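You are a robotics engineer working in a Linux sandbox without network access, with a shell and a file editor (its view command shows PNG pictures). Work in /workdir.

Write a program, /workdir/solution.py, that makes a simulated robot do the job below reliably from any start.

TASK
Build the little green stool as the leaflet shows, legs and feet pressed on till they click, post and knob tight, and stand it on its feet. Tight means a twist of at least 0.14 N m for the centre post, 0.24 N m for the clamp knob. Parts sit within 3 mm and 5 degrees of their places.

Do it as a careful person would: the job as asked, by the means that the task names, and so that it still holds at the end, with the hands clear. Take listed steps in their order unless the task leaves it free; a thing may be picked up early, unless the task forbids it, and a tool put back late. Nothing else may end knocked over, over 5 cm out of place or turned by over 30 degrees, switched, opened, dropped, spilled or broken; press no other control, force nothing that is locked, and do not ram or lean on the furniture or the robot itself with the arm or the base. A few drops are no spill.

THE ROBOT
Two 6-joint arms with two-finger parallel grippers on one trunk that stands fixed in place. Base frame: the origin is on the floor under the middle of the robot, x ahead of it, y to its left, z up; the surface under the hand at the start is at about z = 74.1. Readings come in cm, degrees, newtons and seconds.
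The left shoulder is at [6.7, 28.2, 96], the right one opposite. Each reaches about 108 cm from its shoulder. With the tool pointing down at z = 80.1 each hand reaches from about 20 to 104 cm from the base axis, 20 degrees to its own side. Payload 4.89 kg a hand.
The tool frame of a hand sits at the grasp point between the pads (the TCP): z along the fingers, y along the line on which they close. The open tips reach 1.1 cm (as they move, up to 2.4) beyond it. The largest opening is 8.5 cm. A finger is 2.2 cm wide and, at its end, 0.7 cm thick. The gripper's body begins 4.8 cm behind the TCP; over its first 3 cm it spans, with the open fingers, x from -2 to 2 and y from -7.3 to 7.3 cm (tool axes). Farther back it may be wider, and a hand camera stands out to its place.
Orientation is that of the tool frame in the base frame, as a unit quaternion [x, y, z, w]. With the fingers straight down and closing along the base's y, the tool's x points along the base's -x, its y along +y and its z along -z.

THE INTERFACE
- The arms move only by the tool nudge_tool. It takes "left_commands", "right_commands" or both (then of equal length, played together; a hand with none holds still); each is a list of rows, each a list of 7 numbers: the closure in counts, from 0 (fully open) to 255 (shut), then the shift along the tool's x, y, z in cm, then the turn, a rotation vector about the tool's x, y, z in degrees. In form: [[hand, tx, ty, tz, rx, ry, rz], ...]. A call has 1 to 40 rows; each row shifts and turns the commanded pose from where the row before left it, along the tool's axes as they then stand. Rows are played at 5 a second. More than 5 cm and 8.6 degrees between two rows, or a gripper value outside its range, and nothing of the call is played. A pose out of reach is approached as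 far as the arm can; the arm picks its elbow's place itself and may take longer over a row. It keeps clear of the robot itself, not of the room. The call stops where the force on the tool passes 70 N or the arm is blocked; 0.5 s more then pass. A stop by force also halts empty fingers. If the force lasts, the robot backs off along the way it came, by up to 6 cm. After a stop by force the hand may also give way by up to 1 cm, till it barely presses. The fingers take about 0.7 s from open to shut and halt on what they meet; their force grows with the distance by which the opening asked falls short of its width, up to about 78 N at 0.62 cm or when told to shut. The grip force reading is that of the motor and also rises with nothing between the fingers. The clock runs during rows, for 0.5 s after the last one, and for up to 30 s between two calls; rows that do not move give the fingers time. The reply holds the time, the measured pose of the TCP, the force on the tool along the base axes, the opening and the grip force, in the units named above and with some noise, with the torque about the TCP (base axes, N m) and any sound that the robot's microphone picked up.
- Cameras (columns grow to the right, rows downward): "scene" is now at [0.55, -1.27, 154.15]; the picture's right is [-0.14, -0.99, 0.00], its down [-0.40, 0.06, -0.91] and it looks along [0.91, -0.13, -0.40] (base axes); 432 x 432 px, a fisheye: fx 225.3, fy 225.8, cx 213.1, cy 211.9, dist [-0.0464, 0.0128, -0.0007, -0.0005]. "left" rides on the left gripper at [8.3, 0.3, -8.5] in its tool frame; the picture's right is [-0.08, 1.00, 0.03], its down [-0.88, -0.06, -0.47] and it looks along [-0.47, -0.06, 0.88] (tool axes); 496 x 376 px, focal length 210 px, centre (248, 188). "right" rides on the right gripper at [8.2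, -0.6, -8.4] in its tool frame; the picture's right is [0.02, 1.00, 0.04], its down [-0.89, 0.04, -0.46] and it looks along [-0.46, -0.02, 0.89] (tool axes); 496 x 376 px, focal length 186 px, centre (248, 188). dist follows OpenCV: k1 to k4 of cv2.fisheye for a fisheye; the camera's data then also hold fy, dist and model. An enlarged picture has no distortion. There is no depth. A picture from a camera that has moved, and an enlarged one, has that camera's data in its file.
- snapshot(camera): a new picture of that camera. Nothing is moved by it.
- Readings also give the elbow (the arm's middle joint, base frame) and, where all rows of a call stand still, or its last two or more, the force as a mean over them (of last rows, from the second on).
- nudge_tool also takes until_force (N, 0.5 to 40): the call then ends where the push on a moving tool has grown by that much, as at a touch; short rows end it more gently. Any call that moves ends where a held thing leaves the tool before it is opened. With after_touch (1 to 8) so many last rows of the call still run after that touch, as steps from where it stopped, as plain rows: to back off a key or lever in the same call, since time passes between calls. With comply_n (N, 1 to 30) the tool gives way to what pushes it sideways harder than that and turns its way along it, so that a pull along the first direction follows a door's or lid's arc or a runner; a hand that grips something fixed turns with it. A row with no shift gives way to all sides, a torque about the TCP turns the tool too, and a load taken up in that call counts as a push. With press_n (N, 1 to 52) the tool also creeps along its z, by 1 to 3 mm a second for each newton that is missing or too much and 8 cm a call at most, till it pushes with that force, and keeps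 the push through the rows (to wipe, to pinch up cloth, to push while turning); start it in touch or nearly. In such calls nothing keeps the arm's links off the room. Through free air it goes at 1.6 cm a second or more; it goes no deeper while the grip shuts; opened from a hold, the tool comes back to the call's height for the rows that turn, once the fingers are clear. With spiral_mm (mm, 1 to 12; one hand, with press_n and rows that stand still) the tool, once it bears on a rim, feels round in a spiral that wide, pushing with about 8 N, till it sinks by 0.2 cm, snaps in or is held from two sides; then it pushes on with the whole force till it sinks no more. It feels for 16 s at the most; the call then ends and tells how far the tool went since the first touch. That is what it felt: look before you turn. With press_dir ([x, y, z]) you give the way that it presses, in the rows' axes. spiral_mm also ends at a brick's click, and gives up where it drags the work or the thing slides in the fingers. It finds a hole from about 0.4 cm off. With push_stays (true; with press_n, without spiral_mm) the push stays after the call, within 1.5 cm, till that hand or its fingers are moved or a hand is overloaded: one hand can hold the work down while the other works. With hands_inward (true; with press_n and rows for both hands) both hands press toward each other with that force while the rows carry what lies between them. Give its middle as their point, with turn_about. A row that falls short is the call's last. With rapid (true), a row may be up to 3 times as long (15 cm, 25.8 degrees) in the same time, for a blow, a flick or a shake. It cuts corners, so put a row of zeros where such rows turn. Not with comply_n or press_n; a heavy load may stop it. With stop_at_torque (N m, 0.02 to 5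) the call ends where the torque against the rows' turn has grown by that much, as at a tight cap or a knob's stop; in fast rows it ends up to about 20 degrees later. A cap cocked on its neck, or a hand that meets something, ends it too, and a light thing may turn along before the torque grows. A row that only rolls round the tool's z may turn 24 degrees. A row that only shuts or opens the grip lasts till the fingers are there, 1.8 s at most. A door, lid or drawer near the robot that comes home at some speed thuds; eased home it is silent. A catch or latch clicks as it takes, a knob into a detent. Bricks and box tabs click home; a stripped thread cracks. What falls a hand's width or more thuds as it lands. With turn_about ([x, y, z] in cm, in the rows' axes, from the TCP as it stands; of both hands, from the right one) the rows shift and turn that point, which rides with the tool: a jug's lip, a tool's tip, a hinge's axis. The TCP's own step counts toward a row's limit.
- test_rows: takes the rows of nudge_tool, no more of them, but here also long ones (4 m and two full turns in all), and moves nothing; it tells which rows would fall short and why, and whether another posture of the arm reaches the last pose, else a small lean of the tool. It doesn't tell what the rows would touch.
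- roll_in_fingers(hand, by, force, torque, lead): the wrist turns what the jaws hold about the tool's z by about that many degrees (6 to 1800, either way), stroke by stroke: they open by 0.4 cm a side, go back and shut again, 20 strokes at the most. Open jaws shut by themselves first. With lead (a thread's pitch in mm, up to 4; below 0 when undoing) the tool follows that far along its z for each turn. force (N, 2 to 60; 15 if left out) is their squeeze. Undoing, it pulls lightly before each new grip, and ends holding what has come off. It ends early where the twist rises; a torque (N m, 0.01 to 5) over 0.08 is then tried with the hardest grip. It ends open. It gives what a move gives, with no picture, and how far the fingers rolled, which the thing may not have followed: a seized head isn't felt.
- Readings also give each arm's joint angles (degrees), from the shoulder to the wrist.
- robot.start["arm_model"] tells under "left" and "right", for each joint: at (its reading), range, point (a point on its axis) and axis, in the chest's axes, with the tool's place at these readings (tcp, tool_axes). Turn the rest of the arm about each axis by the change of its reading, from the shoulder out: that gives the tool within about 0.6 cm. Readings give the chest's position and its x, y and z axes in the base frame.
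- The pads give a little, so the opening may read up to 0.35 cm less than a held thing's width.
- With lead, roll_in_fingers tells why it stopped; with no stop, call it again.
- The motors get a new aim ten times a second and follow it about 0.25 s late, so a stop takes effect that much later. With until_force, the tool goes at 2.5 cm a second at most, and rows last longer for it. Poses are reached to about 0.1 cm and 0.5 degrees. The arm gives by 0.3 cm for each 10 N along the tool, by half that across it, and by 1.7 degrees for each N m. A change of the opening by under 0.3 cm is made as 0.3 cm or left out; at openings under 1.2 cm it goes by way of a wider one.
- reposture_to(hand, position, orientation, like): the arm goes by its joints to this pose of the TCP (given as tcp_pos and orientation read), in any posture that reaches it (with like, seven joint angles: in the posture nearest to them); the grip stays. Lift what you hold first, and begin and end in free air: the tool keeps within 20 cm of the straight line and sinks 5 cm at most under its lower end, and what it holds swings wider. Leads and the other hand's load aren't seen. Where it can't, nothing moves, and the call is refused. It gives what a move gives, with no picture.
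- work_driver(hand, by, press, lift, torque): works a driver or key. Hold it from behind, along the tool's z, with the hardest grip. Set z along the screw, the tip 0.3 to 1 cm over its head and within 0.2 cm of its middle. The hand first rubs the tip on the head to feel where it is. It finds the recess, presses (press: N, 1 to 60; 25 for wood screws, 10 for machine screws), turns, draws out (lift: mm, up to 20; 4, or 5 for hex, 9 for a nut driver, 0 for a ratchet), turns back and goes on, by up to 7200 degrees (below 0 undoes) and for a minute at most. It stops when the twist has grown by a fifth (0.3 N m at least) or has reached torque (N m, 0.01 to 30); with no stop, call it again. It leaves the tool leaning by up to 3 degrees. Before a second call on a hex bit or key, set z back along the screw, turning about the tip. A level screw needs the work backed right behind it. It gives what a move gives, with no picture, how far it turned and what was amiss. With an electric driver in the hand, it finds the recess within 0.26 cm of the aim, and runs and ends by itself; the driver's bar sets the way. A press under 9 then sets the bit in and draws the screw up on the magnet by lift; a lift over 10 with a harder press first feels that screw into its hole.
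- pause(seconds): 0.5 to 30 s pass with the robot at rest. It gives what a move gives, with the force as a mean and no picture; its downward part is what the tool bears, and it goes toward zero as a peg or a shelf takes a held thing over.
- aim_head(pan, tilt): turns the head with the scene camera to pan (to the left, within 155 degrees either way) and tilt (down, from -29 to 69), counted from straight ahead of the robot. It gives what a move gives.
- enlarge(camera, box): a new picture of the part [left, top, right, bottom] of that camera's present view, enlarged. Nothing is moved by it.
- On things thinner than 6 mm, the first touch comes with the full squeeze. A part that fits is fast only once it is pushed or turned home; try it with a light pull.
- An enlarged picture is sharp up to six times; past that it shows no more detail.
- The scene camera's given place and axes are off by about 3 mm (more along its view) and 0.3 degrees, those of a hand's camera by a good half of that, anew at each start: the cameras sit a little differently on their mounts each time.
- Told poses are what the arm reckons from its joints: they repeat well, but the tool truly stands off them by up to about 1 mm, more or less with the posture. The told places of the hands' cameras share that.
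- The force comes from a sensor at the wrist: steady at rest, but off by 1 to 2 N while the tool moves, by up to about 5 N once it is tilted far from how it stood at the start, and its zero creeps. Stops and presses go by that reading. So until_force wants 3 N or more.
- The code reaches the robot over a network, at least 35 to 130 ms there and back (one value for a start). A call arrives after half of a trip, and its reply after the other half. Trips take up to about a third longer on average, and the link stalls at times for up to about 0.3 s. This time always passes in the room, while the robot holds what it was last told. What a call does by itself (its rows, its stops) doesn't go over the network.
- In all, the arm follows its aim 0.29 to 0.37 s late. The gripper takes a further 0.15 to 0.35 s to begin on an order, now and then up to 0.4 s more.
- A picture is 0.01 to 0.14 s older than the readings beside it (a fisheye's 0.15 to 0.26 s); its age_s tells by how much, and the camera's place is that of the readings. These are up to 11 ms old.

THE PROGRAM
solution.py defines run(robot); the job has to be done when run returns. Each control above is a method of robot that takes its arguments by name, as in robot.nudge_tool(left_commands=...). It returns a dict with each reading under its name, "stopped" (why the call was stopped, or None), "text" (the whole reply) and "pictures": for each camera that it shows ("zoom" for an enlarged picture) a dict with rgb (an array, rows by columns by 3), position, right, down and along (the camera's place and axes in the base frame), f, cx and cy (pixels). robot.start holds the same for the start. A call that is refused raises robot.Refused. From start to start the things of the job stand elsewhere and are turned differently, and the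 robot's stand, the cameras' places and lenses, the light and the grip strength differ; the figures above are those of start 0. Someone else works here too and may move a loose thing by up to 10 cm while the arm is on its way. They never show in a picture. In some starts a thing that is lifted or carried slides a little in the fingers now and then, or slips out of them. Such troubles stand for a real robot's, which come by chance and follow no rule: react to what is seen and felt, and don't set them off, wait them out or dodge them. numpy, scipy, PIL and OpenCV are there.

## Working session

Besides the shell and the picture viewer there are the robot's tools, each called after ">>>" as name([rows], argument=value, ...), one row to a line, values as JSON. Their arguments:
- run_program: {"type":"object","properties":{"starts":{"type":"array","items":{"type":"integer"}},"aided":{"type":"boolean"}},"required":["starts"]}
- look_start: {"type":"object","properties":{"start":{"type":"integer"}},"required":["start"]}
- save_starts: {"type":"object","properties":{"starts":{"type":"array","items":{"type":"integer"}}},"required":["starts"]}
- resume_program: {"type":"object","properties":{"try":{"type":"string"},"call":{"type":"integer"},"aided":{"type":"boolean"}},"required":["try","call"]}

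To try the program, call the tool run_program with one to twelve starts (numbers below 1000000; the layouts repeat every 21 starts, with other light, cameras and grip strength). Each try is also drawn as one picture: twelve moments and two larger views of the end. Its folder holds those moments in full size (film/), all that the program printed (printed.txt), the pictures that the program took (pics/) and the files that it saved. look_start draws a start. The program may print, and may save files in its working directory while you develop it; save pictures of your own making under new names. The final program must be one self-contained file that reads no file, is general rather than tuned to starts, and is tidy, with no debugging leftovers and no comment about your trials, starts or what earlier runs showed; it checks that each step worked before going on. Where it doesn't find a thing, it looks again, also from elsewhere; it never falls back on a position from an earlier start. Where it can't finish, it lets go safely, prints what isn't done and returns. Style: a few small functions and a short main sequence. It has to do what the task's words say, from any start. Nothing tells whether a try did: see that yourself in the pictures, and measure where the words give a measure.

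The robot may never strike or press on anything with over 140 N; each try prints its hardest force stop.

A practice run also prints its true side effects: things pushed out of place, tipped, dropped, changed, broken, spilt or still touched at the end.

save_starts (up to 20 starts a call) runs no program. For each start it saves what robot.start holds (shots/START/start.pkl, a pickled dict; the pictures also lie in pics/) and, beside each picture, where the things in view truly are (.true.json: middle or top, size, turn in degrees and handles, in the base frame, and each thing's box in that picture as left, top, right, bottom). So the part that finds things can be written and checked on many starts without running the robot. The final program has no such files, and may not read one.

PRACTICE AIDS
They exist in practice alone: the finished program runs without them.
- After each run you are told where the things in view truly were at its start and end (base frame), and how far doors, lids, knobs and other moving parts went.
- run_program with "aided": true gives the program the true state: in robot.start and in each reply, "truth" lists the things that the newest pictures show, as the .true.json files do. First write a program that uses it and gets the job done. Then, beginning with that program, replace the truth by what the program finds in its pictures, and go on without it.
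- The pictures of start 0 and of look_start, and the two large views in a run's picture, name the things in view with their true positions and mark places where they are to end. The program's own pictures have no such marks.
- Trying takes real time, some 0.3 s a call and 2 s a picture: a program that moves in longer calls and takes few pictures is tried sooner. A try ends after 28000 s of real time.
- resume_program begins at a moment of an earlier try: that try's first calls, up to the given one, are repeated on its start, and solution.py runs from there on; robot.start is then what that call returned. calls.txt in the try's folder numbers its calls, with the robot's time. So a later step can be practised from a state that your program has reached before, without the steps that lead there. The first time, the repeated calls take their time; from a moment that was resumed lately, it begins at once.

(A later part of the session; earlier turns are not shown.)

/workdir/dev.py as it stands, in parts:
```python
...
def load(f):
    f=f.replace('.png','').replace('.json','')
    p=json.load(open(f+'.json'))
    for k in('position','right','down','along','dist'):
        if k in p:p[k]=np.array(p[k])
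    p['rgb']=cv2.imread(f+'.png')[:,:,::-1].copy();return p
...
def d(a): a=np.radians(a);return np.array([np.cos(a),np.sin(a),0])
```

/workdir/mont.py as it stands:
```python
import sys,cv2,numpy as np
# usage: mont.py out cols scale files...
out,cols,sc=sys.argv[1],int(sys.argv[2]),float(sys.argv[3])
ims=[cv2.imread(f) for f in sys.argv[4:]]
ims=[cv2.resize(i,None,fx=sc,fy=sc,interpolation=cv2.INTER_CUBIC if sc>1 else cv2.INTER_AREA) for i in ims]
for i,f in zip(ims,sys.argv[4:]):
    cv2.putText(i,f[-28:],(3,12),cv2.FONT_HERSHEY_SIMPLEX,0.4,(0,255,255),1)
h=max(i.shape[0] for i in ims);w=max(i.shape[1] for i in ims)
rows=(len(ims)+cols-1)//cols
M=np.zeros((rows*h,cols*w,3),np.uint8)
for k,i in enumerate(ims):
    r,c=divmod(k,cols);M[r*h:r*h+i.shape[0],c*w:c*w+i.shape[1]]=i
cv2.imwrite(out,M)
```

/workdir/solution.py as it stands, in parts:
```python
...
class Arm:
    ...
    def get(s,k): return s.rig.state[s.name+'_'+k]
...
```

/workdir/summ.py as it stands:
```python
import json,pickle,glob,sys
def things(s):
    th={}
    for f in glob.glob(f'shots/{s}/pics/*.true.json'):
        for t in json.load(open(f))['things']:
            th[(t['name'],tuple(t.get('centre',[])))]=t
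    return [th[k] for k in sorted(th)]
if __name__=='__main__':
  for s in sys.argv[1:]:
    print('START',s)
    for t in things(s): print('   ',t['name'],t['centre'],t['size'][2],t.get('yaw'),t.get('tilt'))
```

View /workdir/start0/pics/000_scene.png

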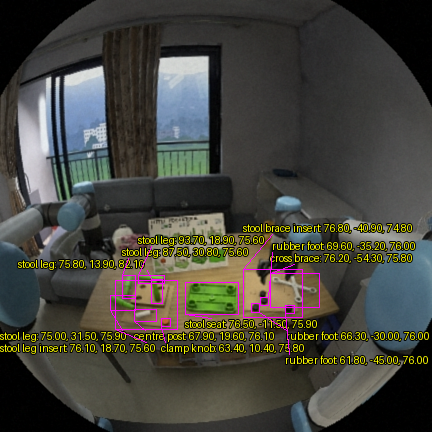

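```bash
cd /workdir && ls runs/005_start1/pics runs/002_start1/pics runs/003_start0/pics | head -80; cat summ.txt | head -300 | cut -c1-70 | awk '{printf "%s;", $0} /seat/{print ""}' | sed 's/  */ /g; s/stool //g; s/rubber //g; s/centre //g; s/clamp //g; s/cross //g' | cut -c1-700
```

```text
runs/002_start1/pics:
000_left.json
000_left.png
000_right.json
000_right.png
000_scene.json
000_scene.png

runs/003_start0/pics:
000_left.json
000_left.png
000_right.json
000_right.png
000_scene.json
000_scene.png
002_scene.json
002_scene.png
003_zoom.json
003_zoom.png
004_zoom.json
004_zoom.png
005_zoom.json
005_zoom.png
006_zoom.json
006_zoom.png
007_zoom.json
007_zoom.png
008_zoom.json
008_zoom.png
009_zoom.json
009_zoom.png

runs/005_start1/pics:
000_left.json
000_left.png
000_right.json
000_right.png
000_scene.json
000_scene.png
START 0 [-7.9, 23.8] [67.85, 31.93, 106.4] [56.37, -31.32, 101.49] [('; post [67.9, 19.6, 76.1] [2.6, 2.6, 9.0] 19.0 90 [74.7, 77.6; knob [63.4, 10.4, 75.8] [3.5, 3.5, 1.8] -104.0 0 [74.8, 76.7; brace [76.2, -54.3, 75.8] [21.1, 16.1, 1.2] -158.0 5 [74.0, ; foot [61.8, -45.0, 76.0] [3.4, 3.4, 2.2] 179.0 0 [74.9, 77.; foot [66.3, -30.0, 76.0] [3.4, 3.4, 2.2] -119.0 0 [74.9, 77; foot [69.6, -35.2, 76.0] [3.4, 3.4, 2.2] -117.0 0 [74.9, 77; foot [74.2, -35.9, 76.0] [3.4, 3.4, 2.2] 69.0 0 [74.9, 77.1; brace insert [76.8, -40.9, 74.8] [25.9, 28.3, 1.4] -106.0 0 ; leg [75.0, 31.5, 75.9] [3.1, 3.1, 14.5] -14.0 87 [73.8, 78.1; leg [75.8, 13.9, 82.1] [3.1, 3.1, 14.5] -60.0 0 [74.8, 89.3]; leg [87.5, 30
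START 1 [7.6, 50.8] [52.21, 20.52, 108.3] [60.48, -27.33, 103.33] [('s; post [81.3, 10.5, 76.2] [2.6, 2.6, 8.9] -88.0 90 [74.8, 77.; knob [73.6, -46.5, 75.9] [3.4, 3.4, 1.8] -45.0 0 [74.9, 76.8; brace [92.9, -42.0, 75.9] [21.0, 16.0, 1.1] 1.0 6 [74.1, 77.; foot [65.1, -46.3, 75.8] [3.3, 3.3, 2.2] 46.0 20 [74.0, 77.; foot [70.0, -35.3, 76.0] [3.3, 3.3, 2.2] 121.0 0 [74.9, 77.; foot [75.5, 15.7, 76.1] [3.3, 3.3, 2.2] 19.0 0 [75.0, 77.2]; foot [95.7, -25.0, 75.3] [3.3, 3.3, 2.2] -21.0 0 [74.2, 76.; brace insert [79.6, -37.1, 74.8] [26.5, 28.4, 1.3] -86.0 0 [; leg [71.1, 18.6, 76.5] [3.1, 3.1, 14.4] -34.0 90 [74.7, 78.3; leg [71.1, 25.8, 76.5] [3.1, 3.1, 14.4] -47.0 90 [74.9, 78.1; leg [91.9, 40
START 2 [-15.4, 28.2] [61.59, 27.64, 108.21] [65.81, -34.2, 102.27] [(; post [65.2, 11.1, 76.0] [2.6, 2.6, 8.9] 80.0 90 [74.7, 77.3; knob [75.1, 22.3, 76.3] [3.4, 3.4, 1.8] -128.0 0 [75.4, 77.3; brace [83.5, -41.7, 76.5] [21.0, 16.0, 1.1] -100.0 0 [76.0, ; foot [62.8, -45.9, 76.5] [3.4, 3.4, 2.2] -4.0 0 [75.4, 77.6; foot [64.9, -30.4, 76.5] [3.4, 3.4, 2.2] -117.0 0 [75.4, 77; foot [65.8, -50.8, 76.5] [3.4, 3.4, 2.2] 146.0 0 [75.4, 77.; foot [65.8, -35.9, 76.5] [3.4, 3.4, 2.2] -129.0 0 [75.4, 77; brace insert [76.2, -40.2, 75.3] [26.6, 28.6, 1.3] -94.0 0 [; leg [68.1, 30.8, 76.8] [3.1, 3.1, 14.4] 125.0 98 [74.0, 79.6; leg [77.7, 27.3, 77.0] [3.1, 3.1, 14.4] -177.0 90 [75.4, 78.; leg [93.2, 36
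START 3 [-10.4, 47.2] [53.19, 17.69, 105.21] [53.92, -24.85, 105.04] [; post [78.1, -2.7, 75.0] [2.6, 2.6, 8.9] -46.0 90 [73.1, 76.; knob [70.6, 21.6, 75.4] [3.4, 3.4, 1.8] -114.0 0 [74.5, 76.3; brace [90.3, -47.7, 75.7] [20.9, 16.0, 1.1] 38.0 0 [75.1, 76; foot [67.4, -46.1, 75.6] [3.3, 3.3, 2.2] 119.0 0 [74.5, 76.; foot [69.0, -35.4, 75.6] [3.3, 3.3, 2.2] -78.0 0 [74.5, 76.; foot [75.0, -31.8, 75.6] [3.3, 3.3, 2.2] 76.0 0 [74.5, 76.7; foot [75.8, -39.1, 75.6] [3.3, 3.3, 2.2] -105.0 0 [74.5, 76; brace insert [81.7, -39.8, 74.4] [24.9, 28.0, 1.4] -107.0 0 ; leg [76.8, 18.1, 76.0] [3.1, 3.1, 14.3] 177.0 90 [74.2, 77.8; leg [84.5, 38.6, 75.2] [3.1, 3.1, 14.3] 94.0 90 [73.4, 77.1]; leg [91.8, 13
START 4 [2.4, 45.9] [59.31, 26.97, 100.91] [53.49, -16.82, 100.84] [('; post [64.9, 7.1, 74.4] [2.6, 2.6, 8.9] 68.0 90 [72.7, 76.0]; knob [74.9, -47.0, 74.8] [3.4, 3.4, 1.8] 22.0 0 [73.9, 75.7]; brace [92.9, -39.7, 74.9] [20.9, 16.0, 1.1] 70.0 2 [73.8, 76; foot [69.0, 23.9, 74.9] [3.3, 3.3, 2.2] 127.0 0 [73.8, 76.0; foot [72.2, -30.0, 75.0] [3.3, 3.3, 2.2] -76.0 0 [73.9, 76.; foot [72.7, -34.2, 75.0] [3.3, 3.3, 2.2] 11.0 0 [73.9, 76.1; foot [75.5, -24.8, 75.0] [3.3, 3.3, 2.2] 55.0 0 [73.9, 76.1; brace insert [83.2, -35.5, 73.8] [26.6, 28.6, 1.4] -87.0 0 [; leg [64.7, 19.8, 75.3] [3.1, 3.1, 14.3] 73.0 90 [73.5, 77.2]; leg [66.1, 37.8, 74.9] [3.1, 3.1, 14.3] 155.0 88 [72.5, 77.3; leg [93.8, 27
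START 5 [-0.6, 43.9] [56.22, 35.2, 101.17] [54.49, -24.56, 103.1] [('s; post [72.8, 31.9, 75.8] [2.5, 2.5, 8.7] 16.0 90 [74.5, 77.0; knob [71.0, -28.0, 75.5] [3.4, 3.4, 1.8] -139.0 0 [74.6, 76.; brace [85.8, -33.6, 75.6] [20.6, 15.7, 1.1] 112.0 2 [74.5, 7; foot [70.0, -20.6, 75.6] [3.3, 3.3, 2.2] -100.0 0 [74.6, 76; foot [71.5, -40.4, 75.6] [3.3, 3.3, 2.2] 17.0 0 [74.6, 76.7; foot [73.0, 17.9, 75.6] [3.3, 3.3, 2.2] -169.0 0 [74.5, 76.; foot [73.1, -33.4, 75.6] [3.3, 3.3, 2.2] 121.0 0 [74.6, 76.; brace insert [80.2, -30.1, 74.5] [26.2, 28.0, 1.4] -78.0 0 [; leg [67.9, 27.2, 76.0] [3.0, 3.0, 14.1] 96.0 90 [74.5, 77.5]; leg [76.7, 51.9, 75.3] [3.0, 3.0, 14.1] 95.0 90 [73.1, 77.4]; leg [93.6, 44
START 6 [15.0, 23.4] [71.19, 37.4, 103.26] [53.46, -16.98, 104.33] [('; post [76.4, 21.8, 76.7] [2.6, 2.6, 9.0] -128.0 90 [75.1, 78; knob [75.4, -46.7, 76.4] [3.5, 3.5, 1.8] 3.0 0 [75.5, 77.3]; brace [94.7, -35.4, 76.6] [21.1, 16.1, 1.2] -141.0 0 [76.0, ; foot [67.8, -29.3, 75.7] [3.4, 3.4, 2.2] 73.0 0 [74.6, 76.9; foot [70.7, -38.4, 76.2] [3.4, 3.4, 2.2] 4.0 16 [74.6, 77.8; foot [71.6, 15.2, 76.5] [3.4, 3.4, 2.2] 128.0 0 [75.4, 77.6; foot [74.7, -31.2, 76.6] [3.4, 3.4, 2.2] 132.0 0 [75.5, 77.; leg [73.4, 30.3, 77.0] [3.1, 3.1, 14.5] -86.0 90 [75.4, 78.5; leg [78.3, 8.4, 76.2] [3.1, 3.1, 14.5] -94.0 90 [74.3, 78.0]; leg [102.0, 13.9, 76.4] [3.1, 3.1, 14.5] 94.0 95 [74.1, 78.7; leg [103.5, 19
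START 7 [-11.7, 47.2] [54.48, 24.4, 98.23] [58.46, -28.5, 103.79] [('s; post [64.2, 18.6, 76.0] [2.5, 2.5, 8.6] 22.0 90 [74.6, 77.4; knob [74.6, -52.7, 75.7] [3.3, 3.3, 1.8] -67.0 0 [74.8, 76.6; brace [99.4, -50.8, 75.7] [20.3, 15.5, 1.1] -118.0 4 [74.6, ; foot [69.1, 7.3, 75.8] [3.2, 3.2, 2.1] -18.0 0 [74.7, 76.9]; foot [74.7, -46.5, 75.9] [3.2, 3.2, 2.1] 102.0 0 [74.8, 76.; foot [78.0, -40.8, 75.9] [3.2, 3.2, 2.1] -70.0 0 [74.8, 76.; foot [79.7, -33.2, 75.9] [3.2, 3.2, 2.1] 169.0 0 [74.8, 76.; leg [65.6, 10.1, 75.9] [3.0, 3.0, 13.9] -98.0 101 [72.6, 79.; leg [87.3, 17.2, 81.7] [3.0, 3.0, 13.9] 8.0 0 [74.7, 88.6]; leg [92.7, 2.7, 75.5] [3.0, 3.0, 13.9] 102.0 90 [73.5, 77.5]; leg [93.5, 29.9
START 8 [-3.7, 59.4] [68.11, 36.81, 103.48] [54.67, -12.58, 106.11] [(; post [74.2, 33.3, 75.4] [2.5, 2.5, 8.6] 59.0 90 [74.2, 76.7; knob [76.1, -21.0, 75.1] [3.3, 3.3, 1.8] -162.0 0 [74.2, 76.; brace [94.7, -25.8, 75.4] [20.2, 15.4, 1.1] 107.0 0 [74.9, 7; foot [75.8, 17.5, 75.2] [3.2, 3.2, 2.1] -66.0 0 [74.2, 76.3; foot [81.1, -28.6, 75.3] [3.2, 3.2, 2.1] -168.0 0 [74.2, 76; foot [82.6, -41.7, 75.3] [3.2, 3.2, 2.1] 56.0 0 [74.2, 76.4; leg [70.9, 39.5, 74.9] [3.0, 3.0, 13.9] -144.0 90 [73.4, 76.; leg [85.7, 22.3, 81.1] [3.0, 3.0, 13.9] 115.0 0 [74.2, 88.0]; leg [99.0, 31.3, 74.9] [3.0, 3.0, 13.9] -78.0 90 [73.4, 76.4; leg [102.2, 40.7, 74.9] [3.0, 3.0, 13.9] -74.0 90 [73.4, 76.; leg insert [
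START 9 [-29.7, 38.4] [55.96, 4.36, 107.58] [61.91, -51.79, 108.73] [(; post [66.3, 17.1, 76.5] [2.6, 2.6, 8.9] 40.0 90 [75.0, 78.0; knob [65.1, -45.0, 76.1] [3.4, 3.4, 1.8] -144.0 0 [75.2, 77.; brace [83.4, -60.8, 76.3] [21.0, 16.0, 1.1] -93.0 2 [75.2, 7; foot [57.8, -52.7, 76.0] [3.4, 3.4, 2.2] 41.0 18 [74.2, 77.; foot [60.1, -57.9, 76.3] [3.4, 3.4, 2.2] -43.0 0 [75.2, 77.; foot [70.0, 7.3, 76.3] [3.4, 3.4, 2.2] -24.0 0 [75.2, 77.4]; foot [71.4, -39.1, 76.3] [3.4, 3.4, 2.2] 93.0 0 [75.2, 77.4; brace insert [74.7, -51.8, 75.1] [26.6, 28.6, 1.4] -109.0 0 ; leg [69.5, -3.3, 76.7] [3.1, 3.1, 14.4] 167.0 90 [74.9, 78.5; leg [90.9, 0.0, 76.7] [3.1, 3.1, 14.4] 130.0 90 [75.0, 78.4]; leg [93.5, 10
START 10 [-6.6, 45.7] [55.52, 7.97, 107.0] [64.42, -46.54, 103.47] [('; post [73.7, 4.8, 76.8] [2.5, 2.5, 8.6] -39.0 90 [75.6, 78.1; knob [64.2, -2.0, 75.7] [3.3, 3.3, 1.8] 28.0 0 [74.8, 76.6]; brace [78.5, -57.7, 76.8] [20.3, 15.5, 1.1] -121.0 0 [76.3, ; foot [58.5, -61.9, 76.7] [3.2, 3.2, 2.1] -55.0 0 [75.7, 77.; foot [59.2, -52.4, 76.7] [3.2, 3.2, 2.1] 27.0 0 [75.7, 77.8; foot [61.6, -41.1, 76.7] [3.2, 3.2, 2.1] -45.0 0 [75.7, 77.; foot [66.8, -43.5, 76.7] [3.2, 3.2, 2.1] 92.0 0 [75.7, 77.8; brace insert [70.9, -55.1, 75.6] [25.5, 26.6, 1.4] -107.0 0 ; leg [74.0, 14.6, 82.6] [3.0, 3.0, 13.9] -177.0 0 [75.6, 89.5; leg [88.5, 28.1, 76.3] [3.0, 3.0, 13.9] 88.0 90 [74.3, 78.4]; leg [94.2, -8.
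START 11 [1.4, 42.2] [52.96, 18.41, 99.9] [71.56, -28.16, 100.79] [('s; post [69.5, 28.7, 76.6] [2.7, 2.7, 9.2] 121.0 90 [75.2, 77.; knob [67.8, 37.4, 76.2] [3.6, 3.6, 1.9] -25.0 0 [75.2, 77.1]; brace [88.2, -38.2, 76.4] [21.7, 16.6, 1.2] 160.0 6 [74.3, 7; foot [65.7, -24.1, 76.3] [3.5, 3.5, 2.3] 77.0 0 [75.2, 77.5; foot [68.0, -35.7, 76.3] [3.5, 3.5, 2.3] -119.0 0 [75.2, 77; foot [68.9, -42.7, 76.3] [3.5, 3.5, 2.3] -175.0 0 [75.2, 77; foot [72.0, -24.9, 76.3] [3.5, 3.5, 2.3] 125.0 0 [75.2, 77.; brace insert [78.4, -30.2, 75.1] [24.8, 28.6, 1.3] -78.0 0 [; leg [69.8, 22.3, 76.8] [3.2, 3.2, 14.9] -10.0 90 [75.2, 78.4; leg [70.4, 12.5, 76.0] [3.2, 3.2, 14.9] -89.0 90 [74.1, 77.9; leg [101.2, 3
START 12 [14.5, 20.6] [64.73, 26.77, 101.92] [60.86, -28.62, 101.6] [(; post [87.6, 47.9, 75.0] [2.5, 2.5, 8.6] 45.0 90 [73.4, 76.5; knob [84.1, 14.1, 74.6] [3.3, 3.3, 1.8] -98.0 0 [73.7, 75.5]; brace [88.2, -34.6, 75.7] [20.2, 15.4, 1.1] 139.0 0 [75.1, 7; foot [64.6, -25.4, 75.6] [3.2, 3.2, 2.1] 85.0 0 [74.5, 76.6; foot [68.9, -42.0, 75.6] [3.2, 3.2, 2.1] 82.0 0 [74.5, 76.6; foot [68.9, -37.4, 75.6] [3.2, 3.2, 2.1] -169.0 0 [74.5, 76; foot [74.6, -27.0, 75.6] [3.2, 3.2, 2.1] 69.0 0 [74.5, 76.6; brace insert [79.0, -31.7, 74.4] [26.6, 28.1, 1.4] -84.0 0 [; leg [74.7, 35.6, 75.9] [3.0, 3.0, 13.9] 3.0 90 [74.1, 77.7]; leg [74.9, 23.3, 75.9] [3.0, 3.0, 13.9] 149.0 90 [74.2, 77.6; leg [101.3, 17
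START 13 [-1.8, 54.0] [72.02, 31.52, 97.89] [58.05, -19.45, 100.57] [(; post [64.5, 30.5, 75.4] [2.6, 2.6, 9.0] -19.0 90 [73.8, 77.; knob [69.4, 21.3, 75.0] [3.5, 3.5, 1.8] 135.0 0 [74.0, 75.9]; brace [94.7, -43.3, 75.2] [21.3, 16.2, 1.2] 121.0 6 [73.2, 7; foot [69.1, -26.4, 75.2] [3.4, 3.4, 2.2] 145.0 0 [74.1, 76.; foot [71.9, -36.3, 75.2] [3.4, 3.4, 2.2] -171.0 0 [74.1, 76; foot [77.4, -41.9, 75.2] [3.4, 3.4, 2.2] 120.0 0 [74.1, 76.; foot [80.1, -29.5, 75.2] [3.4, 3.4, 2.2] -5.0 0 [74.1, 76.3; brace insert [85.6, -33.9, 74.0] [26.6, 28.6, 1.4] -74.0 0 [; leg [68.9, 38.2, 75.2] [3.1, 3.1, 14.6] 36.0 87 [72.7, 77.6]; leg [85.9, 13.0, 74.8] [3.1, 3.1, 14.6] -89.0 90 [73.0, 76.7; leg [85.9, 22
START 14 [8.2, 44.6] [48.17, 35.9, 100.55] [53.87, -15.56, 107.03] [('; post [64.1, 44.4, 76.4] [2.5, 2.5, 8.6] 180.0 90 [74.9, 77.; knob [74.5, -8.7, 76.1] [3.3, 3.3, 1.8] 56.0 0 [75.2, 77.0]; brace [86.7, -23.4, 76.2] [20.3, 15.5, 1.1] 94.0 2 [75.2, 77; foot [67.3, 30.3, 76.2] [3.3, 3.3, 2.1] 93.0 0 [75.2, 77.3]; foot [72.9, -14.4, 76.3] [3.3, 3.3, 2.1] -162.0 0 [75.2, 77; foot [73.8, -20.7, 76.3] [3.3, 3.3, 2.1] -113.0 0 [75.2, 77; foot [74.3, -28.5, 76.3] [3.3, 3.3, 2.1] 5.0 0 [75.2, 77.4]; brace insert [83.4, -19.1, 75.1] [26.0, 26.2, 1.4] -94.0 0 [; leg [75.0, 28.1, 76.2] [3.0, 3.0, 13.9] -144.0 87 [74.1, 78.; leg [83.0, 51.4, 82.1] [3.0, 3.0, 13.9] -48.0 0 [75.2, 89.1]; leg [91.7, 54.
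START 15 [5.9, 45.7] [70.4, 22.72, 97.99] [62.56, -44.23, 106.1] [('sc; post [81.0, -5.9, 75.0] [2.6, 2.6, 8.8] -84.0 90 [73.4, 76.; knob [74.0, -53.2, 75.4] [3.4, 3.4, 1.8] -149.0 0 [74.5, 76.; brace [89.8, -39.9, 75.6] [20.8, 15.9, 1.1] -122.0 3 [74.5, ; foot [68.0, -43.8, 75.6] [3.3, 3.3, 2.2] 0.0 0 [74.5, 76.7]; foot [71.8, -42.2, 75.6] [3.3, 3.3, 2.2] -103.0 0 [74.5, 76; foot [72.2, -57.7, 75.6] [3.3, 3.3, 2.2] -106.0 0 [74.5, 76; foot [73.9, 12.3, 75.6] [3.3, 3.3, 2.2] -16.0 0 [74.5, 76.7; brace insert [81.1, -46.5, 74.4] [26.6, 26.8, 1.4] -86.0 0 [; leg [70.0, 19.6, 76.0] [3.0, 3.0, 14.2] -74.0 90 [74.2, 77.8; leg [92.2, 33.0, 75.3] [3.0, 3.0, 14.2] -103.0 90 [73.4, 77.; leg [98.0, 7.
START 16 [2.1, 47.1] [60.03, 17.86, 98.31] [53.07, -18.08, 108.26] [('; post [77.6, 20.0, 75.3] [2.5, 2.5, 8.7] 48.0 90 [74.1, 76.6; knob [68.2, 23.8, 74.2] [3.4, 3.4, 1.8] -22.0 0 [73.3, 75.1]; brace [84.2, -43.9, 75.2] [20.5, 15.7, 1.1] 172.0 3 [74.1, 7; foot [66.7, -39.7, 75.2] [3.3, 3.3, 2.2] -133.0 0 [74.2, 76; foot [67.3, -29.2, 75.2] [3.3, 3.3, 2.2] 12.0 0 [74.2, 76.3; foot [67.7, -47.1, 75.2] [3.3, 3.3, 2.2] 93.0 0 [74.2, 76.3; foot [69.4, -36.0, 75.2] [3.3, 3.3, 2.2] 65.0 0 [74.2, 76.3; leg [74.4, 22.7, 75.6] [3.0, 3.0, 14.1] 54.0 90 [74.1, 77.1]; leg [76.3, 31.0, 75.6] [3.0, 3.0, 14.1] 24.0 90 [74.1, 77.1]; leg [100.4, 34.9, 74.8] [3.0, 3.0, 14.1] -4.0 90 [73.3, 76.3; leg [101.3, 2
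START 17 [-4.6, 51.4] [55.6, 7.08, 108.09] [50.68, -34.3, 108.63] [('s; post [72.4, 18.6, 76.9] [2.6, 2.6, 9.0] 103.0 90 [75.3, 78.; knob [76.1, 7.1, 76.5] [3.5, 3.5, 1.8] -60.0 0 [75.6, 77.4]; brace [88.7, -65.0, 76.7] [21.3, 16.2, 1.2] -155.0 0 [76.1, ; foot [67.8, -59.2, 76.7] [3.4, 3.4, 2.2] -88.0 0 [75.5, 77.; foot [69.3, -42.6, 75.9] [3.4, 3.4, 2.2] -106.0 0 [74.8, 77; foot [74.0, -53.5, 76.7] [3.4, 3.4, 2.2] 127.0 0 [75.5, 77.; foot [77.0, -49.0, 76.7] [3.4, 3.4, 2.2] 171.0 0 [75.5, 77.; leg [75.3, -4.2, 76.9] [3.1, 3.1, 14.6] -57.0 98 [74.0, 79.9; leg [80.4, 13.5, 77.1] [3.1, 3.1, 14.6] -9.0 90 [75.3, 78.9]; leg [101.5, 16.2, 76.3] [3.1, 3.1, 14.6] 56.0 90 [74.2, 78.5; leg [104.0, 5.
START 18 [5.5, 45.4] [53.73, 15.92, 108.58] [54.33, -27.97, 106.65] [(; post [79.6, 33.6, 76.0] [2.7, 2.7, 9.1] 156.0 90 [74.7, 77.; knob [73.0, 14.3, 76.4] [3.5, 3.5, 1.9] -94.0 0 [75.5, 77.4]; brace [88.2, -39.7, 76.3] [21.5, 16.4, 1.2] -166.0 3 [75.2, ; foot [65.5, -38.9, 76.6] [3.4, 3.4, 2.3] 149.0 0 [75.5, 77.; foot [66.7, -47.8, 76.6] [3.4, 3.4, 2.3] 147.0 0 [75.5, 77.; foot [68.0, -26.8, 76.6] [3.4, 3.4, 2.3] -160.0 0 [75.5, 77; foot [70.6, -33.9, 76.6] [3.4, 3.4, 2.3] 94.0 0 [75.5, 77.8; brace insert [77.7, -38.4, 75.4] [26.6, 28.3, 1.4] -95.0 0 [; leg [74.0, 23.9, 77.1] [3.1, 3.1, 14.7] 152.0 90 [75.5, 78.6; leg [93.2, 37.1, 76.3] [3.1, 3.1, 14.7] -96.0 90 [74.1, 78.4; leg [102.6, 3
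START 19 [-2.0, 52.5] [54.96, 26.77, 100.58] [53.55, -16.6, 106.76] [(; post [75.4, 22.9, 76.1] [2.7, 2.7, 9.2] -52.0 90 [74.8, 77.; knob [89.1, 14.6, 75.7] [3.6, 3.6, 1.9] 178.0 0 [74.8, 76.7]; brace [87.0, -34.5, 75.8] [21.6, 16.5, 1.2] -20.0 2 [74.8, 7; foot [67.1, -41.1, 75.9] [3.5, 3.5, 2.3] 74.0 0 [74.8, 77.1; foot [70.2, -34.9, 75.9] [3.5, 3.5, 2.3] 66.0 0 [74.8, 77.1; foot [72.0, -30.1, 75.9] [3.5, 3.5, 2.3] 117.0 0 [74.8, 77.; foot [73.3, -24.9, 75.9] [3.5, 3.5, 2.3] 84.0 0 [74.8, 77.1; leg [84.0, 35.8, 76.4] [3.2, 3.2, 14.8] -177.0 90 [74.8, 78.; leg [85.9, 30.2, 82.2] [3.2, 3.2, 14.8] 153.0 0 [74.8, 89.6]; leg [102.7, 32.6, 81.4] [3.2, 3.2, 14.8] -146.0 0 [74.0, 88.; leg [105.8, 2
START 20 [4.1, 44.9] [50.72, 23.87, 108.74] [53.61, -16.41, 104.7] [('; post [65.1, 30.3, 75.9] [2.6, 2.6, 9.0] 57.0 88 [74.5, 77.4; knob [67.0, -26.4, 75.5] [3.5, 3.5, 1.8] -11.0 0 [74.5, 76.4; brace [92.2, -37.6, 75.4] [21.1, 16.1, 1.2] -98.0 7 [73.7, 7; foot [62.1, 16.4, 75.6] [3.4, 3.4, 2.2] -161.0 0 [74.5, 76.; foot [66.9, -42.1, 75.6] [3.4, 3.4, 2.2] 173.0 0 [74.5, 76.; foot [71.2, -37.8, 75.6] [3.4, 3.4, 2.2] 102.0 0 [74.5, 76.; foot [73.4, -45.8, 75.6] [3.4, 3.4, 2.2] -26.0 0 [74.5, 76.; brace insert [79.0, -36.0, 74.4] [25.1, 27.6, 1.4] -79.0 0 [;
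```

```bash
cd /workdir && cat > /tmp/a.py <<'E'
import numpy as np,pickle,sys
sys.path.insert(0,'/workdir')
from summ import things
from dev import *
def rd(p,t):
    y=t['yaw'];q=np.array([*p,0])-np.array([*t['centre'][:2],0]);a=abs(q@d(y))-t['size'][0]/2;b=abs(q@d(y+90))-t['size'][1]/2
    return np.hypot(max(a,0),max(b,0))
for s in range(21):
    th=things(s)+(things(s+21) if s<18 else [])
    seat=[t for t in th if t['name']=='stool seat'][0];c=seat['centre']
    ins={t['name']:t for t in th if 'insert' in t['name']}
    st=pickle.load(open(f'shots/{s}/start.pkl','rb'))
    print(s,c[:2],seat['yaw'],[[round(rd((x,c[1]),t),1).item() for x in (c[0],71)] for t in ins.values()],'dR',round(np.hypot(71-6,c[1]+42)),'elb',st['right_elbow'][0],st['left_elbow'][0])
E
python3 /tmp/a.py; python3 mont.py /tmp/m.png 3 1.2 shots/14/pics/000_scene.png shots/8/pics/000_scene.png shots/12/pics/000_scene.png
```

```text
0 [76.5, -11.5] -103.0 [[15.2, 13.7], [19.2, 20.0]] dR 72 elb 8.7 18.51
1 [82.2, -6.9] -79.0 [[16.7, 17.5], [17.1, 14.8]] dR 74 elb 13.0 6.29
2 [84.1, -4.2] -1.0 [[23.2, 22.2], [13.5, 14.2]] dR 75 elb 17.1 12.99
3 [87.1, -12.3] -43.0 [[15.4, 11.5], [19.3, 17.9]] dR 71 elb 6.91 9.0
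4 [87.9, -1.7] 101.0 [[20.1, 21.0], [18.4, 16.4]] dR 76 elb 10.8 12.67
5 [83.2, 1.4] 103.0 [[17.0, 19.5], [16.6, 14.0]] dR 78 elb 8.1 8.02
6 [83.6, -10.6] -177.0 [[20.2, 21.6], [14.9, 14.8]] dR 72 elb 9.69 21.59
7 [89.9, -11.7] -147.0 [[22.2, 16.0]] dR 72 elb 10.6 9.91
8 [85.9, 3.4] 12.0 [[12.6, 10.3], [17.3, 21.6]] dR 79 elb 12.31 18.6
9 [81.9, -23.1] -168.0 [[16.2, 12.6], [20.8, 20.4]] dR 68 elb 12.01 16.79
10 [79.6, -22.9] -164.0 [[20.6, 18.1], [19.5, 19.2]] dR 68 elb 14.89 14.9
11 [81.4, -0.5] -80.0 [[16.0, 18.2], [18.8, 17.9]] dR 77 elb 23.6 10.01
12 [87.6, -3.9] -4.0 [[13.4, 15.2], [19.0, 23.6]] dR 75 elb 13.5 17.51
13 [87.5, -1.7] -80.0 [[17.1, 21.7], [18.0, 17.2]] dR 76 elb 13.91 24.31
14 [87.5, 9.3] -126.0 [[15.6, 14.5], [22.1, 19.6]] dR 83 elb 10.08 -0.2
15 [85.7, -16.5] -165.0 [[16.3, 17.3], [19.6, 18.3]] dR 70 elb 12.5 24.4
16 [83.5, -4.9] 86.0 [[17.0, 18.0], [22.4, 21.1]] dR 75 elb 8.1 16.89
17 [81.4, -22.6] 6.0 [[17.9, 19.9], [17.3, 16.3]] dR 68 elb 0.6 15.23
18 [88.4, -10.0] -180.0 [[15.9, 14.4]] dR 72 elb 6.0 9.59
19 [87.8, -5.3] -109.0 [[19.8, 19.5]] dR 75 elb 9.5 8.71
20 [84.0, 0.8] 13.0 [[22.6, 25.1], [16.3, 12.7]] dR 78 elb 9.99 3.39
```

View /tmp/m.png

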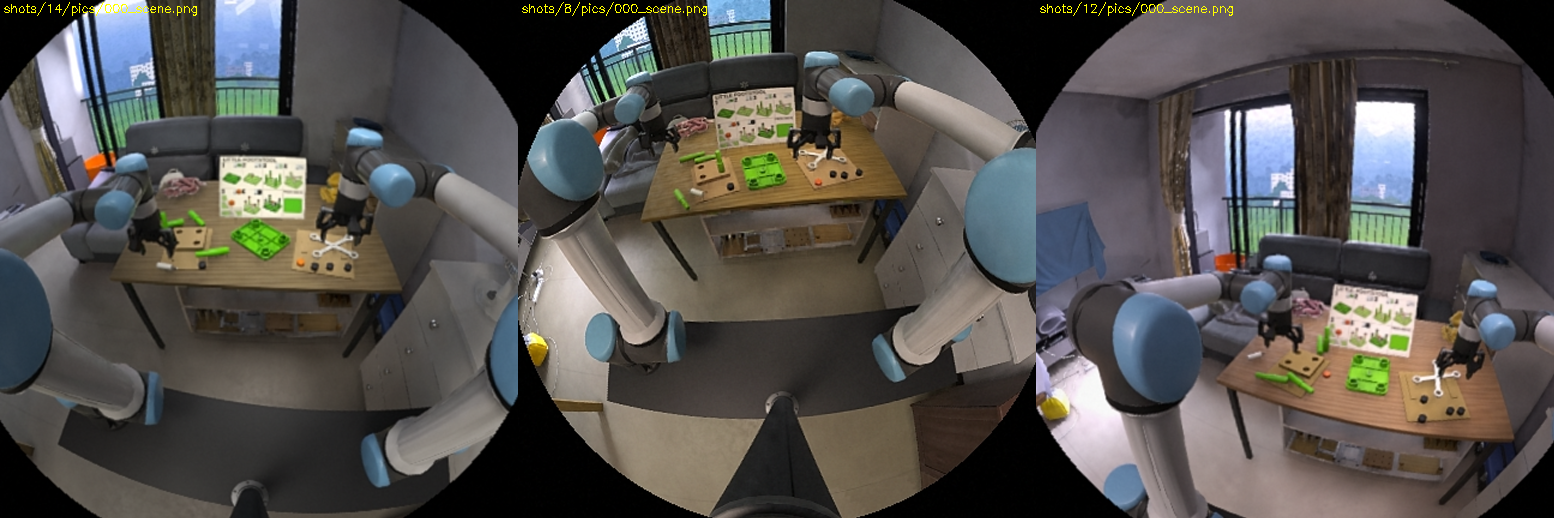

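```bash
cd /workdir && cat > src/10_geometry.py <<'E'
"""Builds the little green stool: post, legs, brace, knob, feet; then stands it up.

Lengths are in cm, angles in degrees, poses are 4 x 4 matrices in the base frame.
Every part's own z points up as it sits on the upside-down seat, from its lower end.
"""
import itertools

import cv2
import numpy as np
from scipy import ndimage
from scipy.spatial.transform import Rotation

X, Y, Z = np.eye(3)
DOWN = np.diag([-1.0, 1.0, -1.0])


class Failed(Exception):
    """A step did not work."""


# ---------------------------------------------------------------- geometry

def unit(v):
    return np.asarray(v, float) / (np.linalg.norm(v, axis=-1, keepdims=True) + 1e-12)


def turn(axis, degrees):
    return Rotation.from_rotvec(unit(axis) * np.radians(degrees)).as_matrix()


def pose(place=(0, 0, 0), axes=np.eye(3)):
    T = np.eye(4)
    T[:3, :3], T[:3, 3] = axes, place
    return T


def frame(z, x):
    """Axes with this z, and with x as near to the given one as can be."""
    z = unit(z)
    y = unit(np.cross(z, x))
    return np.stack([np.cross(y, z), y, z], axis=1)


def moved(T, shift):
    return pose(shift) @ T


def backed(T, distance):
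    """The tool's pose, drawn back along its fingers."""
    return T @ pose(-distance * Z)


def placed(T, points):
    return np.asarray(points) @ T[:3, :3].T + T[:3, 3]


def angle(a, b):
    return np.degrees(np.arccos(np.clip(unit(a) @ unit(b), -1, 1)))


def heading(v):
    return np.degrees(np.arctan2(v[1], v[0]))


inverse = np.linalg.inv

E
cat > src/20_arms.py <<'E'

# ---------------------------------------------------------------- the arms

OPEN = 8.5
STIFFNESS = 23.0
ARM_REACH = 80.5
ROLL_LIMIT = 168.0


class Arm:
    """One arm. The right one is reckoned as the mirror image of the left."""

    def __init__(self, rig, name, side):
        self.rig, self.name, self.side = rig, name, side
        self.mirror = np.diag([1.0, side, 1.0, 1.0])
        self.base = np.array([6.0, 42.0 * side, 96.0])
        self.rest = pose([48, 33 * side, 120], DOWN)
        self.width = OPEN

    def reading(self, what):
        return np.array(self.rig.state[f'{self.name}_{what}'])

    @property
    def pose(self):
        return pose(self.reading('tcp_pos'), Rotation.from_quat(self.reading('orientation')).as_matrix())

    def posture(self, T):
        """The swivel and wrist angles for a pose, and the places of the three wrist joints."""
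        T = self.mirror @ moved(T, -self.base) @ self.mirror
        last = T[:3, 3] - 24.2 * T[:3, 2]
        swivel = heading(last) + np.degrees(np.arcsin(13.4 / max(np.hypot(*last[:2]), 13.5)))
        plane = turn(Z, swivel)
        R = plane.T @ T[:3, :3] @ DOWN
        pitch = np.arctan2(R[0, 2], R[2, 2])
        wrist = np.degrees([pitch, -np.arcsin(np.clip(R[1, 2], -1, 1)), np.arctan2(R[1, 0], R[1, 1])])
        middle = last - plane @ [10 * np.cos(pitch), 0, -10 * np.sin(pitch)]
        joints = np.array([middle + 13.4 * plane[:, 1], middle, last])
        return np.array([swivel, *wrist]), joints * [1, self.side, 1] + self.base

    def reaches(self, T, spare=0.0):
        (_, pitch, lean, roll), joints = self.posture(T)
        stretch = np.linalg.norm(joints[0] - self.base)
        return (25 < stretch < ARM_REACH - spare and abs(roll) < ROLL_LIMIT - 2 * spare
                and abs(lean) < 70 and abs(pitch) < 80)

    def oriented(self, angles):
        swivel, pitch, lean, roll = angles
        R = turn(Z, swivel) @ turn(Y, pitch) @ turn(X, lean) @ turn(Z, roll) @ DOWN
        return self.mirror[:3, :3] @ R @ self.mirror[:3, :3]

    def rolled(self, T, roll):
        """The same pose but for the wrist's roll, which is set to this angle."""
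        return pose(T[:3, 3], self.oriented([*self.posture(T)[0][:3], roll]))

    def drawn_in(self, T):
        """The pose, moved toward the shoulder until the arm is long enough."""
        for _ in range(30):
            out = self.posture(T)[1][0] - self.base
            if np.linalg.norm(out) < ARM_REACH:
                break
            T = moved(T, -0.5 * unit(out * [1, 1, 0]))
        return T

    def way(self, goal, height=0.0):
        """Poses that lead to the goal by way of this height, without winding up the wrist."""
        start, end = (self.drawn_in(moved(T, max(height - T[2, 3], 0) * Z)) for T in (self.pose, goal))
        first, last = self.posture(start)[0], self.posture(end)[0]
        shift = end[:3, 3] - start[:3, 3]
        count = int(max(np.linalg.norm(shift) / 4.4, angle(start[:3, 2], end[:3, 2]) / 5.5)) + 1
        roll = last[3] - first[3] + last[0] - first[0]
        early = np.array([0, 0, 0, roll - np.clip(roll, -5 * count, 5 * count)])
        rolls = [pose(start[:3, 3], self.oriented(first + early * f))
                 for f in np.linspace(0, 1, int(abs(early[3]) / 22) + 2)]
        return rolls + [
            self.drawn_in(pose(start[:3, 3] + f * shift, self.oriented((1 - f) * (first + early) + f * last)))
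            for f in np.linspace(0, 1, count + 1)[1:]] + [goal]

    def row(self, shift=(0, 0, 0), spin=(0, 0, 0)):
        return [float(v) for v in (np.clip(255 * (1 - self.width / OPEN), 0, 255), *shift, *spin)]

    def rows(self, poses, step=4.6, start=None):
        rows, A = [], self.pose if start is None else start
        for B in poses:
            shift = B[:3, 3] - A[:3, 3]
            spin = Rotation.from_matrix(A[:3, :3].T @ B[:3, :3]).as_rotvec(degrees=True)
            length, size = np.linalg.norm(shift), np.linalg.norm(spin)
            if length < 1e-4 and np.abs(spin[:2]).max() < 1e-3 and size < 23:
                rows += [self.row(spin=spin * Z)] * int(size > 0.01)
            else:
                count = int(max(length / step, size / 8.2)) + 1
                rows += [self.row(shift / count @ A[:3, :3] @ turn(spin, size * i / count), spin / count)
                         for i in range(count)]
            A = B
        return rows or [self.row()]

    def play(self, rows, **options):
        return self.rig.play({self: rows}, **options)

    def check(self, goal):
        T = self.pose
        if np.linalg.norm(T[:3, 3] - goal[:3, 3]) > 1.2 or np.abs(T[:3, :3] - goal[:3, :3]).max() > 0.08:
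            raise Failed(f'the {self.name} hand did not get to its place')

    def move(self, *poses, step=4.6):
        self.play(self.rows(poses, step))
        self.check(poses[-1])

    def travel(self, goal, height=0.0):
        self.move(*self.way(goal, height))

    def feel(self, goal, force=5.0, step=0.5):
        """Goes toward the goal, and tells whether a touch stopped it."""
        return self.play(self.rows([goal], step), until_force=force)

    def grip(self, width=0.0):
        self.width = width
        self.play([self.row()])
        return self.reading('opening')


class Rig:
    """The robot, with its newest readings and a count of the clicks that it heard."""

    def __init__(self, robot):
        self.robot, self.state, self.clicks = robot, dict(robot.start), 0
        self.left, self.right = self.arms = Arm(self, 'left', 1), Arm(self, 'right', -1)

    def call(self, name, **arguments):
        try:
            reply = getattr(self.robot, name)(**arguments)
        except self.robot.Refused as refusal:
            raise Failed(f'{name} was refused: {refusal}') from refusal
        self.state.update(reply)
        self.clicks += sum(line.startswith('heard') and ('snap' in line or 'click' in line)
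                           for line in reply['text'].splitlines())
        return reply

    def play(self, rows, **options):
        """Plays rows for one arm or both, and tells whether something stopped them."""
        count = max(map(len, rows.values()))
        rows = {f'{arm.name}_commands': own + [arm.row()] * (count - len(own)) for arm, own in rows.items()}
        return any(self.call('nudge_tool', **{key: own[i:i + 40] for key, own in rows.items()}, **options)['stopped']
                   for i in range(0, count, 40))

    def travel(self, goals, height=0.0):
        self.play({arm: arm.rows(arm.way(goal, height)) for arm, goal in goals.items()})
        for arm, goal in goals.items():
            arm.check(goal)

    def other(self, arm):
        return self.right if arm is self.left else self.left

E
cat > src/90_debug.py <<'E'

import time as _time
_LOG = open('log.txt', 'w')
np.set_printoptions(precision=2, suppress=True, linewidth=220)
def log(*a): print(*a, file=_LOG, flush=True)
_call = Rig.call
_T0 = _time.time()
def _logged(s, name, **k):
    s.n = getattr(s, 'n', 0) + 1
    r = _call(s, name, **k)
    extra = [l for l in r['text'].split('\n') if l and not l.startswith(('t:', 'left_', 'right_', 'left joints', 'right joints', 'chest', 'head pan'))]
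    if name in ('snapshot', 'enlarge'):
        log('  #%d' % s.n, name, k['camera'])
    else:
        hs = [h for h in ('left', 'right') if h + '_commands' in k or k.get('hand') == h]
        log('  #%d' % s.n, 't%.0f' % r.get('t', 0), {a: b for a, b in k.items() if 'commands' not in a and a != 'press_dir'} or '',
            *[f"{h[0].upper()}{len(k.get(h+'_commands',[]))} {r[h+'_tcp_pos']} F{r[h+'_contact_force']} Mz{r[h+'_moment'][2]} op{r[h+'_opening']}/{r[h+'_gripper_force']:.0f} q7={r[h+'_joint angles'][6]:.0f}" for h in hs],
            *[e[:160].split('; the commanded')[0] for e in extra])
    return r
Rig.call = _logged
E
cat > exp/d1.py <<'E'
import json
def run(robot):
    g=Rig(robot);L,R=g.arms
    g.call('aim_head',pan=0,tilt=42)
    for a in g.arms:a.width=0
    g.travel({a:a.rest for a in g.arms})
    r=g.call('snapshot',camera='scene');p=r['pictures']['scene'];th=r['truth'];th=th['things'] if isinstance(th,dict) else th
    json.dump(th,open('truth.json','w'))
    seat=[t for t in th if t['name']=='stool seat'][0];c=np.array(seat['centre']);tz=c[2]-1.83
    def proj(p,P):
        d=np.asarray(P)-p['position'];x,y,z=d@p['right'],d@p['down'],d@p['along']
        if p.get('model')=='fisheye':
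            r=np.hypot(x,y);t=np.arctan2(r,z);t*=1+p['dist'][0]*t*t;return np.array([p['cx']+p['f']*t*x/r,p['cy']+p['f']*t*y/r]),p['f']/np.linalg.norm(d)
        return np.array([p['cx']+p['f']*x/z,p['cy']+p['f']*y/z]),p['f']/z
    for P,h in (((80,c[1]+27,75),66),((80,c[1]-27,75),66),((c[0]+27,c[1],87),42)):
        (u,v),_=proj(p,P);g.call('enlarge',camera='scene',box=[int(u-h),int(v-h),int(u+h),int(v+h)])
    for x,z in ((62,108),(82,106)):
        g.travel({a:a.drawn_in(pose([x,max(c[1]+27*a.side,-45),z],DOWN)) for a in g.arms})
        for a in g.arms:g.call('snapshot',camera=a.name)
    mount={}
    for a in g.arms:
        q=robot.start['pictures'][a.name];T=pose(robot.start[a.name+'_tcp_pos'],Rotation.from_quat(robot.start[a.name+'_orientation']).as_matrix())
        mount[a]=(inverse(T)@pose(q['position'],np.array([q['right'],q['down'],q['along']]).T),q)
    def zoom(a,P,rad):
        M,q=mount[a];C=a.pose@M;q=dict(q,position=C[:3,3],right=C[:3,0],down=C[:3,1],along=C[:3,2])
        (u,v),s=proj(q,P);h=min(187,rad*s);w=h*496/376;u=np.clip(u,w,496-w);v=np.clip(v,h,376-h)
        g.call('enlarge',camera=a.name,box=[int(u-w),int(v-h),int(u+w),int(v+h)]);return g.n
    def look(a,P,back,yaw=0):
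        for t in range(0,50,5):
            az=heading(P-a.base);T=pose(P,turn(Z,az)@turn(Y,-t)@turn(Z,yaw)@DOWN)
            if a.reaches(T,1) and a.reaches(backed(T,back),1):return backed(T,back)
    g.travel({L:L.rest});index=[]
    # calibration views of the seat
    for a,rolls in ((R,(-110,0,110)),(L,(-70,70))):
        a.width=8.5
        for yaw in rolls:
            Rr=turn(Z,yaw)@turn(Y,0)@DOWN
            T=a.drawn_in(pose(c+[0,0,20 if yaw else 26]+turn(Z,yaw)@[-6,0,0],Rr))
            a.travel(T);g.call('snapshot',camera=a.name);index.append(('seat',c.tolist(),[g.n]))
        if a is R:R.travel(R.rest)
    for a in g.arms:
        for t in th:
            P=np.array(t['centre'])
            if 'insert' in t['name'] or 'seat' in t['name'] or (P[1]>c[1])!=(a is L):continue
            if t['name']=='stool leg' and t['tilt']<30:P=P+[0,0,6]
            a.width=5.2;yaw=np.random.RandomState(int(P[0]*10)).uniform(-100,100);rad={'stool leg':10,'cross brace':15,'centre post':7}.get(t['name'],4.5)
            A=look(a,P+[0,0,1],12,yaw);B=look(a,P+[0,0,1],6,yaw)
            if any(u is not t and u['name']=='stool leg' and u['tilt']<30 and np.linalg.norm(np.array(u['centre'])[:2]-B[:2,3]+10*B[:2,2])<19 for u in th):continue
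            a.travel(a.drawn_in(A@pose([0,6,0])),tz+19);i=zoom(a,t['centre'],rad);a.move(B);j=zoom(a,t['centre'],rad);a.move(A)
            index.append((t['name'],t['centre'],[i,j]))
        a.travel(a.rest,100)
    json.dump(index,open('index.json','w'))
    log('real',_time.time()-_T0)
E
cat src/10* src/20* src/90* exp/d1.py > solution.py
```

```text
(no output)
```

>>> run_program(starts=[1], aided=true)

```text
start 1: the program ran to its end; ended at 99 s after 81 calls; force stops 0; side effects: none; picture: runs/015_start1/film.png
truly, at the start (base frame, cm): stool seat middle [82.2, -6.9, 76.0], turned -79.0 degrees; cross brace middle [92.9, -42.0, 75.9], turned 1.0 degrees; centre post middle [81.3, 10.5, 76.2], turned -88.0 degrees; stool leg middle [71.1, 25.8, 76.5], turned -47.0 degrees; stool leg middle [71.1, 18.6, 76.5], turned -34.0 degrees; stool leg middle [91.9, 40.4, 75.7], turned 58.0 degrees; stool leg middle [99.0, 30.7, 75.7], turned -103.0 degrees; clamp knob middle [73.6, -46.5, 75.9], turned -45.0 degrees; rubber foot middle [75.5, 15.7, 76.1], turned 19.0 degrees; rubber foot middle [70.0, -35.3, 76.0], turned 121.0 degrees; rubber foot middle [95.7, -25.0, 75.3], turned -21.0 degrees; rubber foot middle [65.1, -46.3, 75.8], turned 46.0 degrees; stool brace insert middle [79.6, -37.1, 74.8], turned -86.0 degrees
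truly, at the end (base frame, cm): stool seat middle [82.2, -6.9, 76.0], turned -79.0 degrees; cross brace middle [92.9, -42.0, 75.9], turned 1.0 degrees; centre post middle [81.3, 10.5, 76.2], turned -88.0 degrees; stool leg middle [71.1, 25.8, 76.5], turned -47.0 degrees; stool leg middle [71.1, 18.6, 76.5], turned -34.0 degrees; stool leg middle [91.9, 40.4, 75.7], turned 58.0 degrees; stool leg middle [99.0, 30.7, 75.7], turned -103.0 degrees; clamp knob middle [73.6, -46.5, 75.9], turned -45.0 degrees; rubber foot middle [75.5, 15.7, 76.1], turned 19.0 degrees; rubber foot middle [70.0, -35.3, 76.0], turned 121.0 degrees; rubber foot middle [95.7, -25.0, 75.3], turned -21.0 degrees; rubber foot middle [65.1, -46.3, 75.8], turned 46.0 degrees
```

```bash
cd /workdir; tail -3 runs/015_start1/log.txt | cut -c1-200; python3 mont.py /tmp/m.png 4 0.9 $(ls runs/015_start1/pics/*.png|grep -v -e /000_ -e _scene | head -12);  python3 mont.py /tmp/m2.png 6 0.6 $(ls runs/015_start1/pics/*.png|grep -v -e /000_ -e _scene | tail -n +13)
```

```text
  #80 t96  R2 [65.09, -46.26, 88.78] F[-0.2, 0.3, -0.3] Mz-0.01 op5.25/0 q7=22
  #81 t98  R11 [48.11, -32.94, 119.97] F[0.3, 0.2, 0.1] Mz0.0 op5.25/0 q7=-6
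real 82.82008600234985
```

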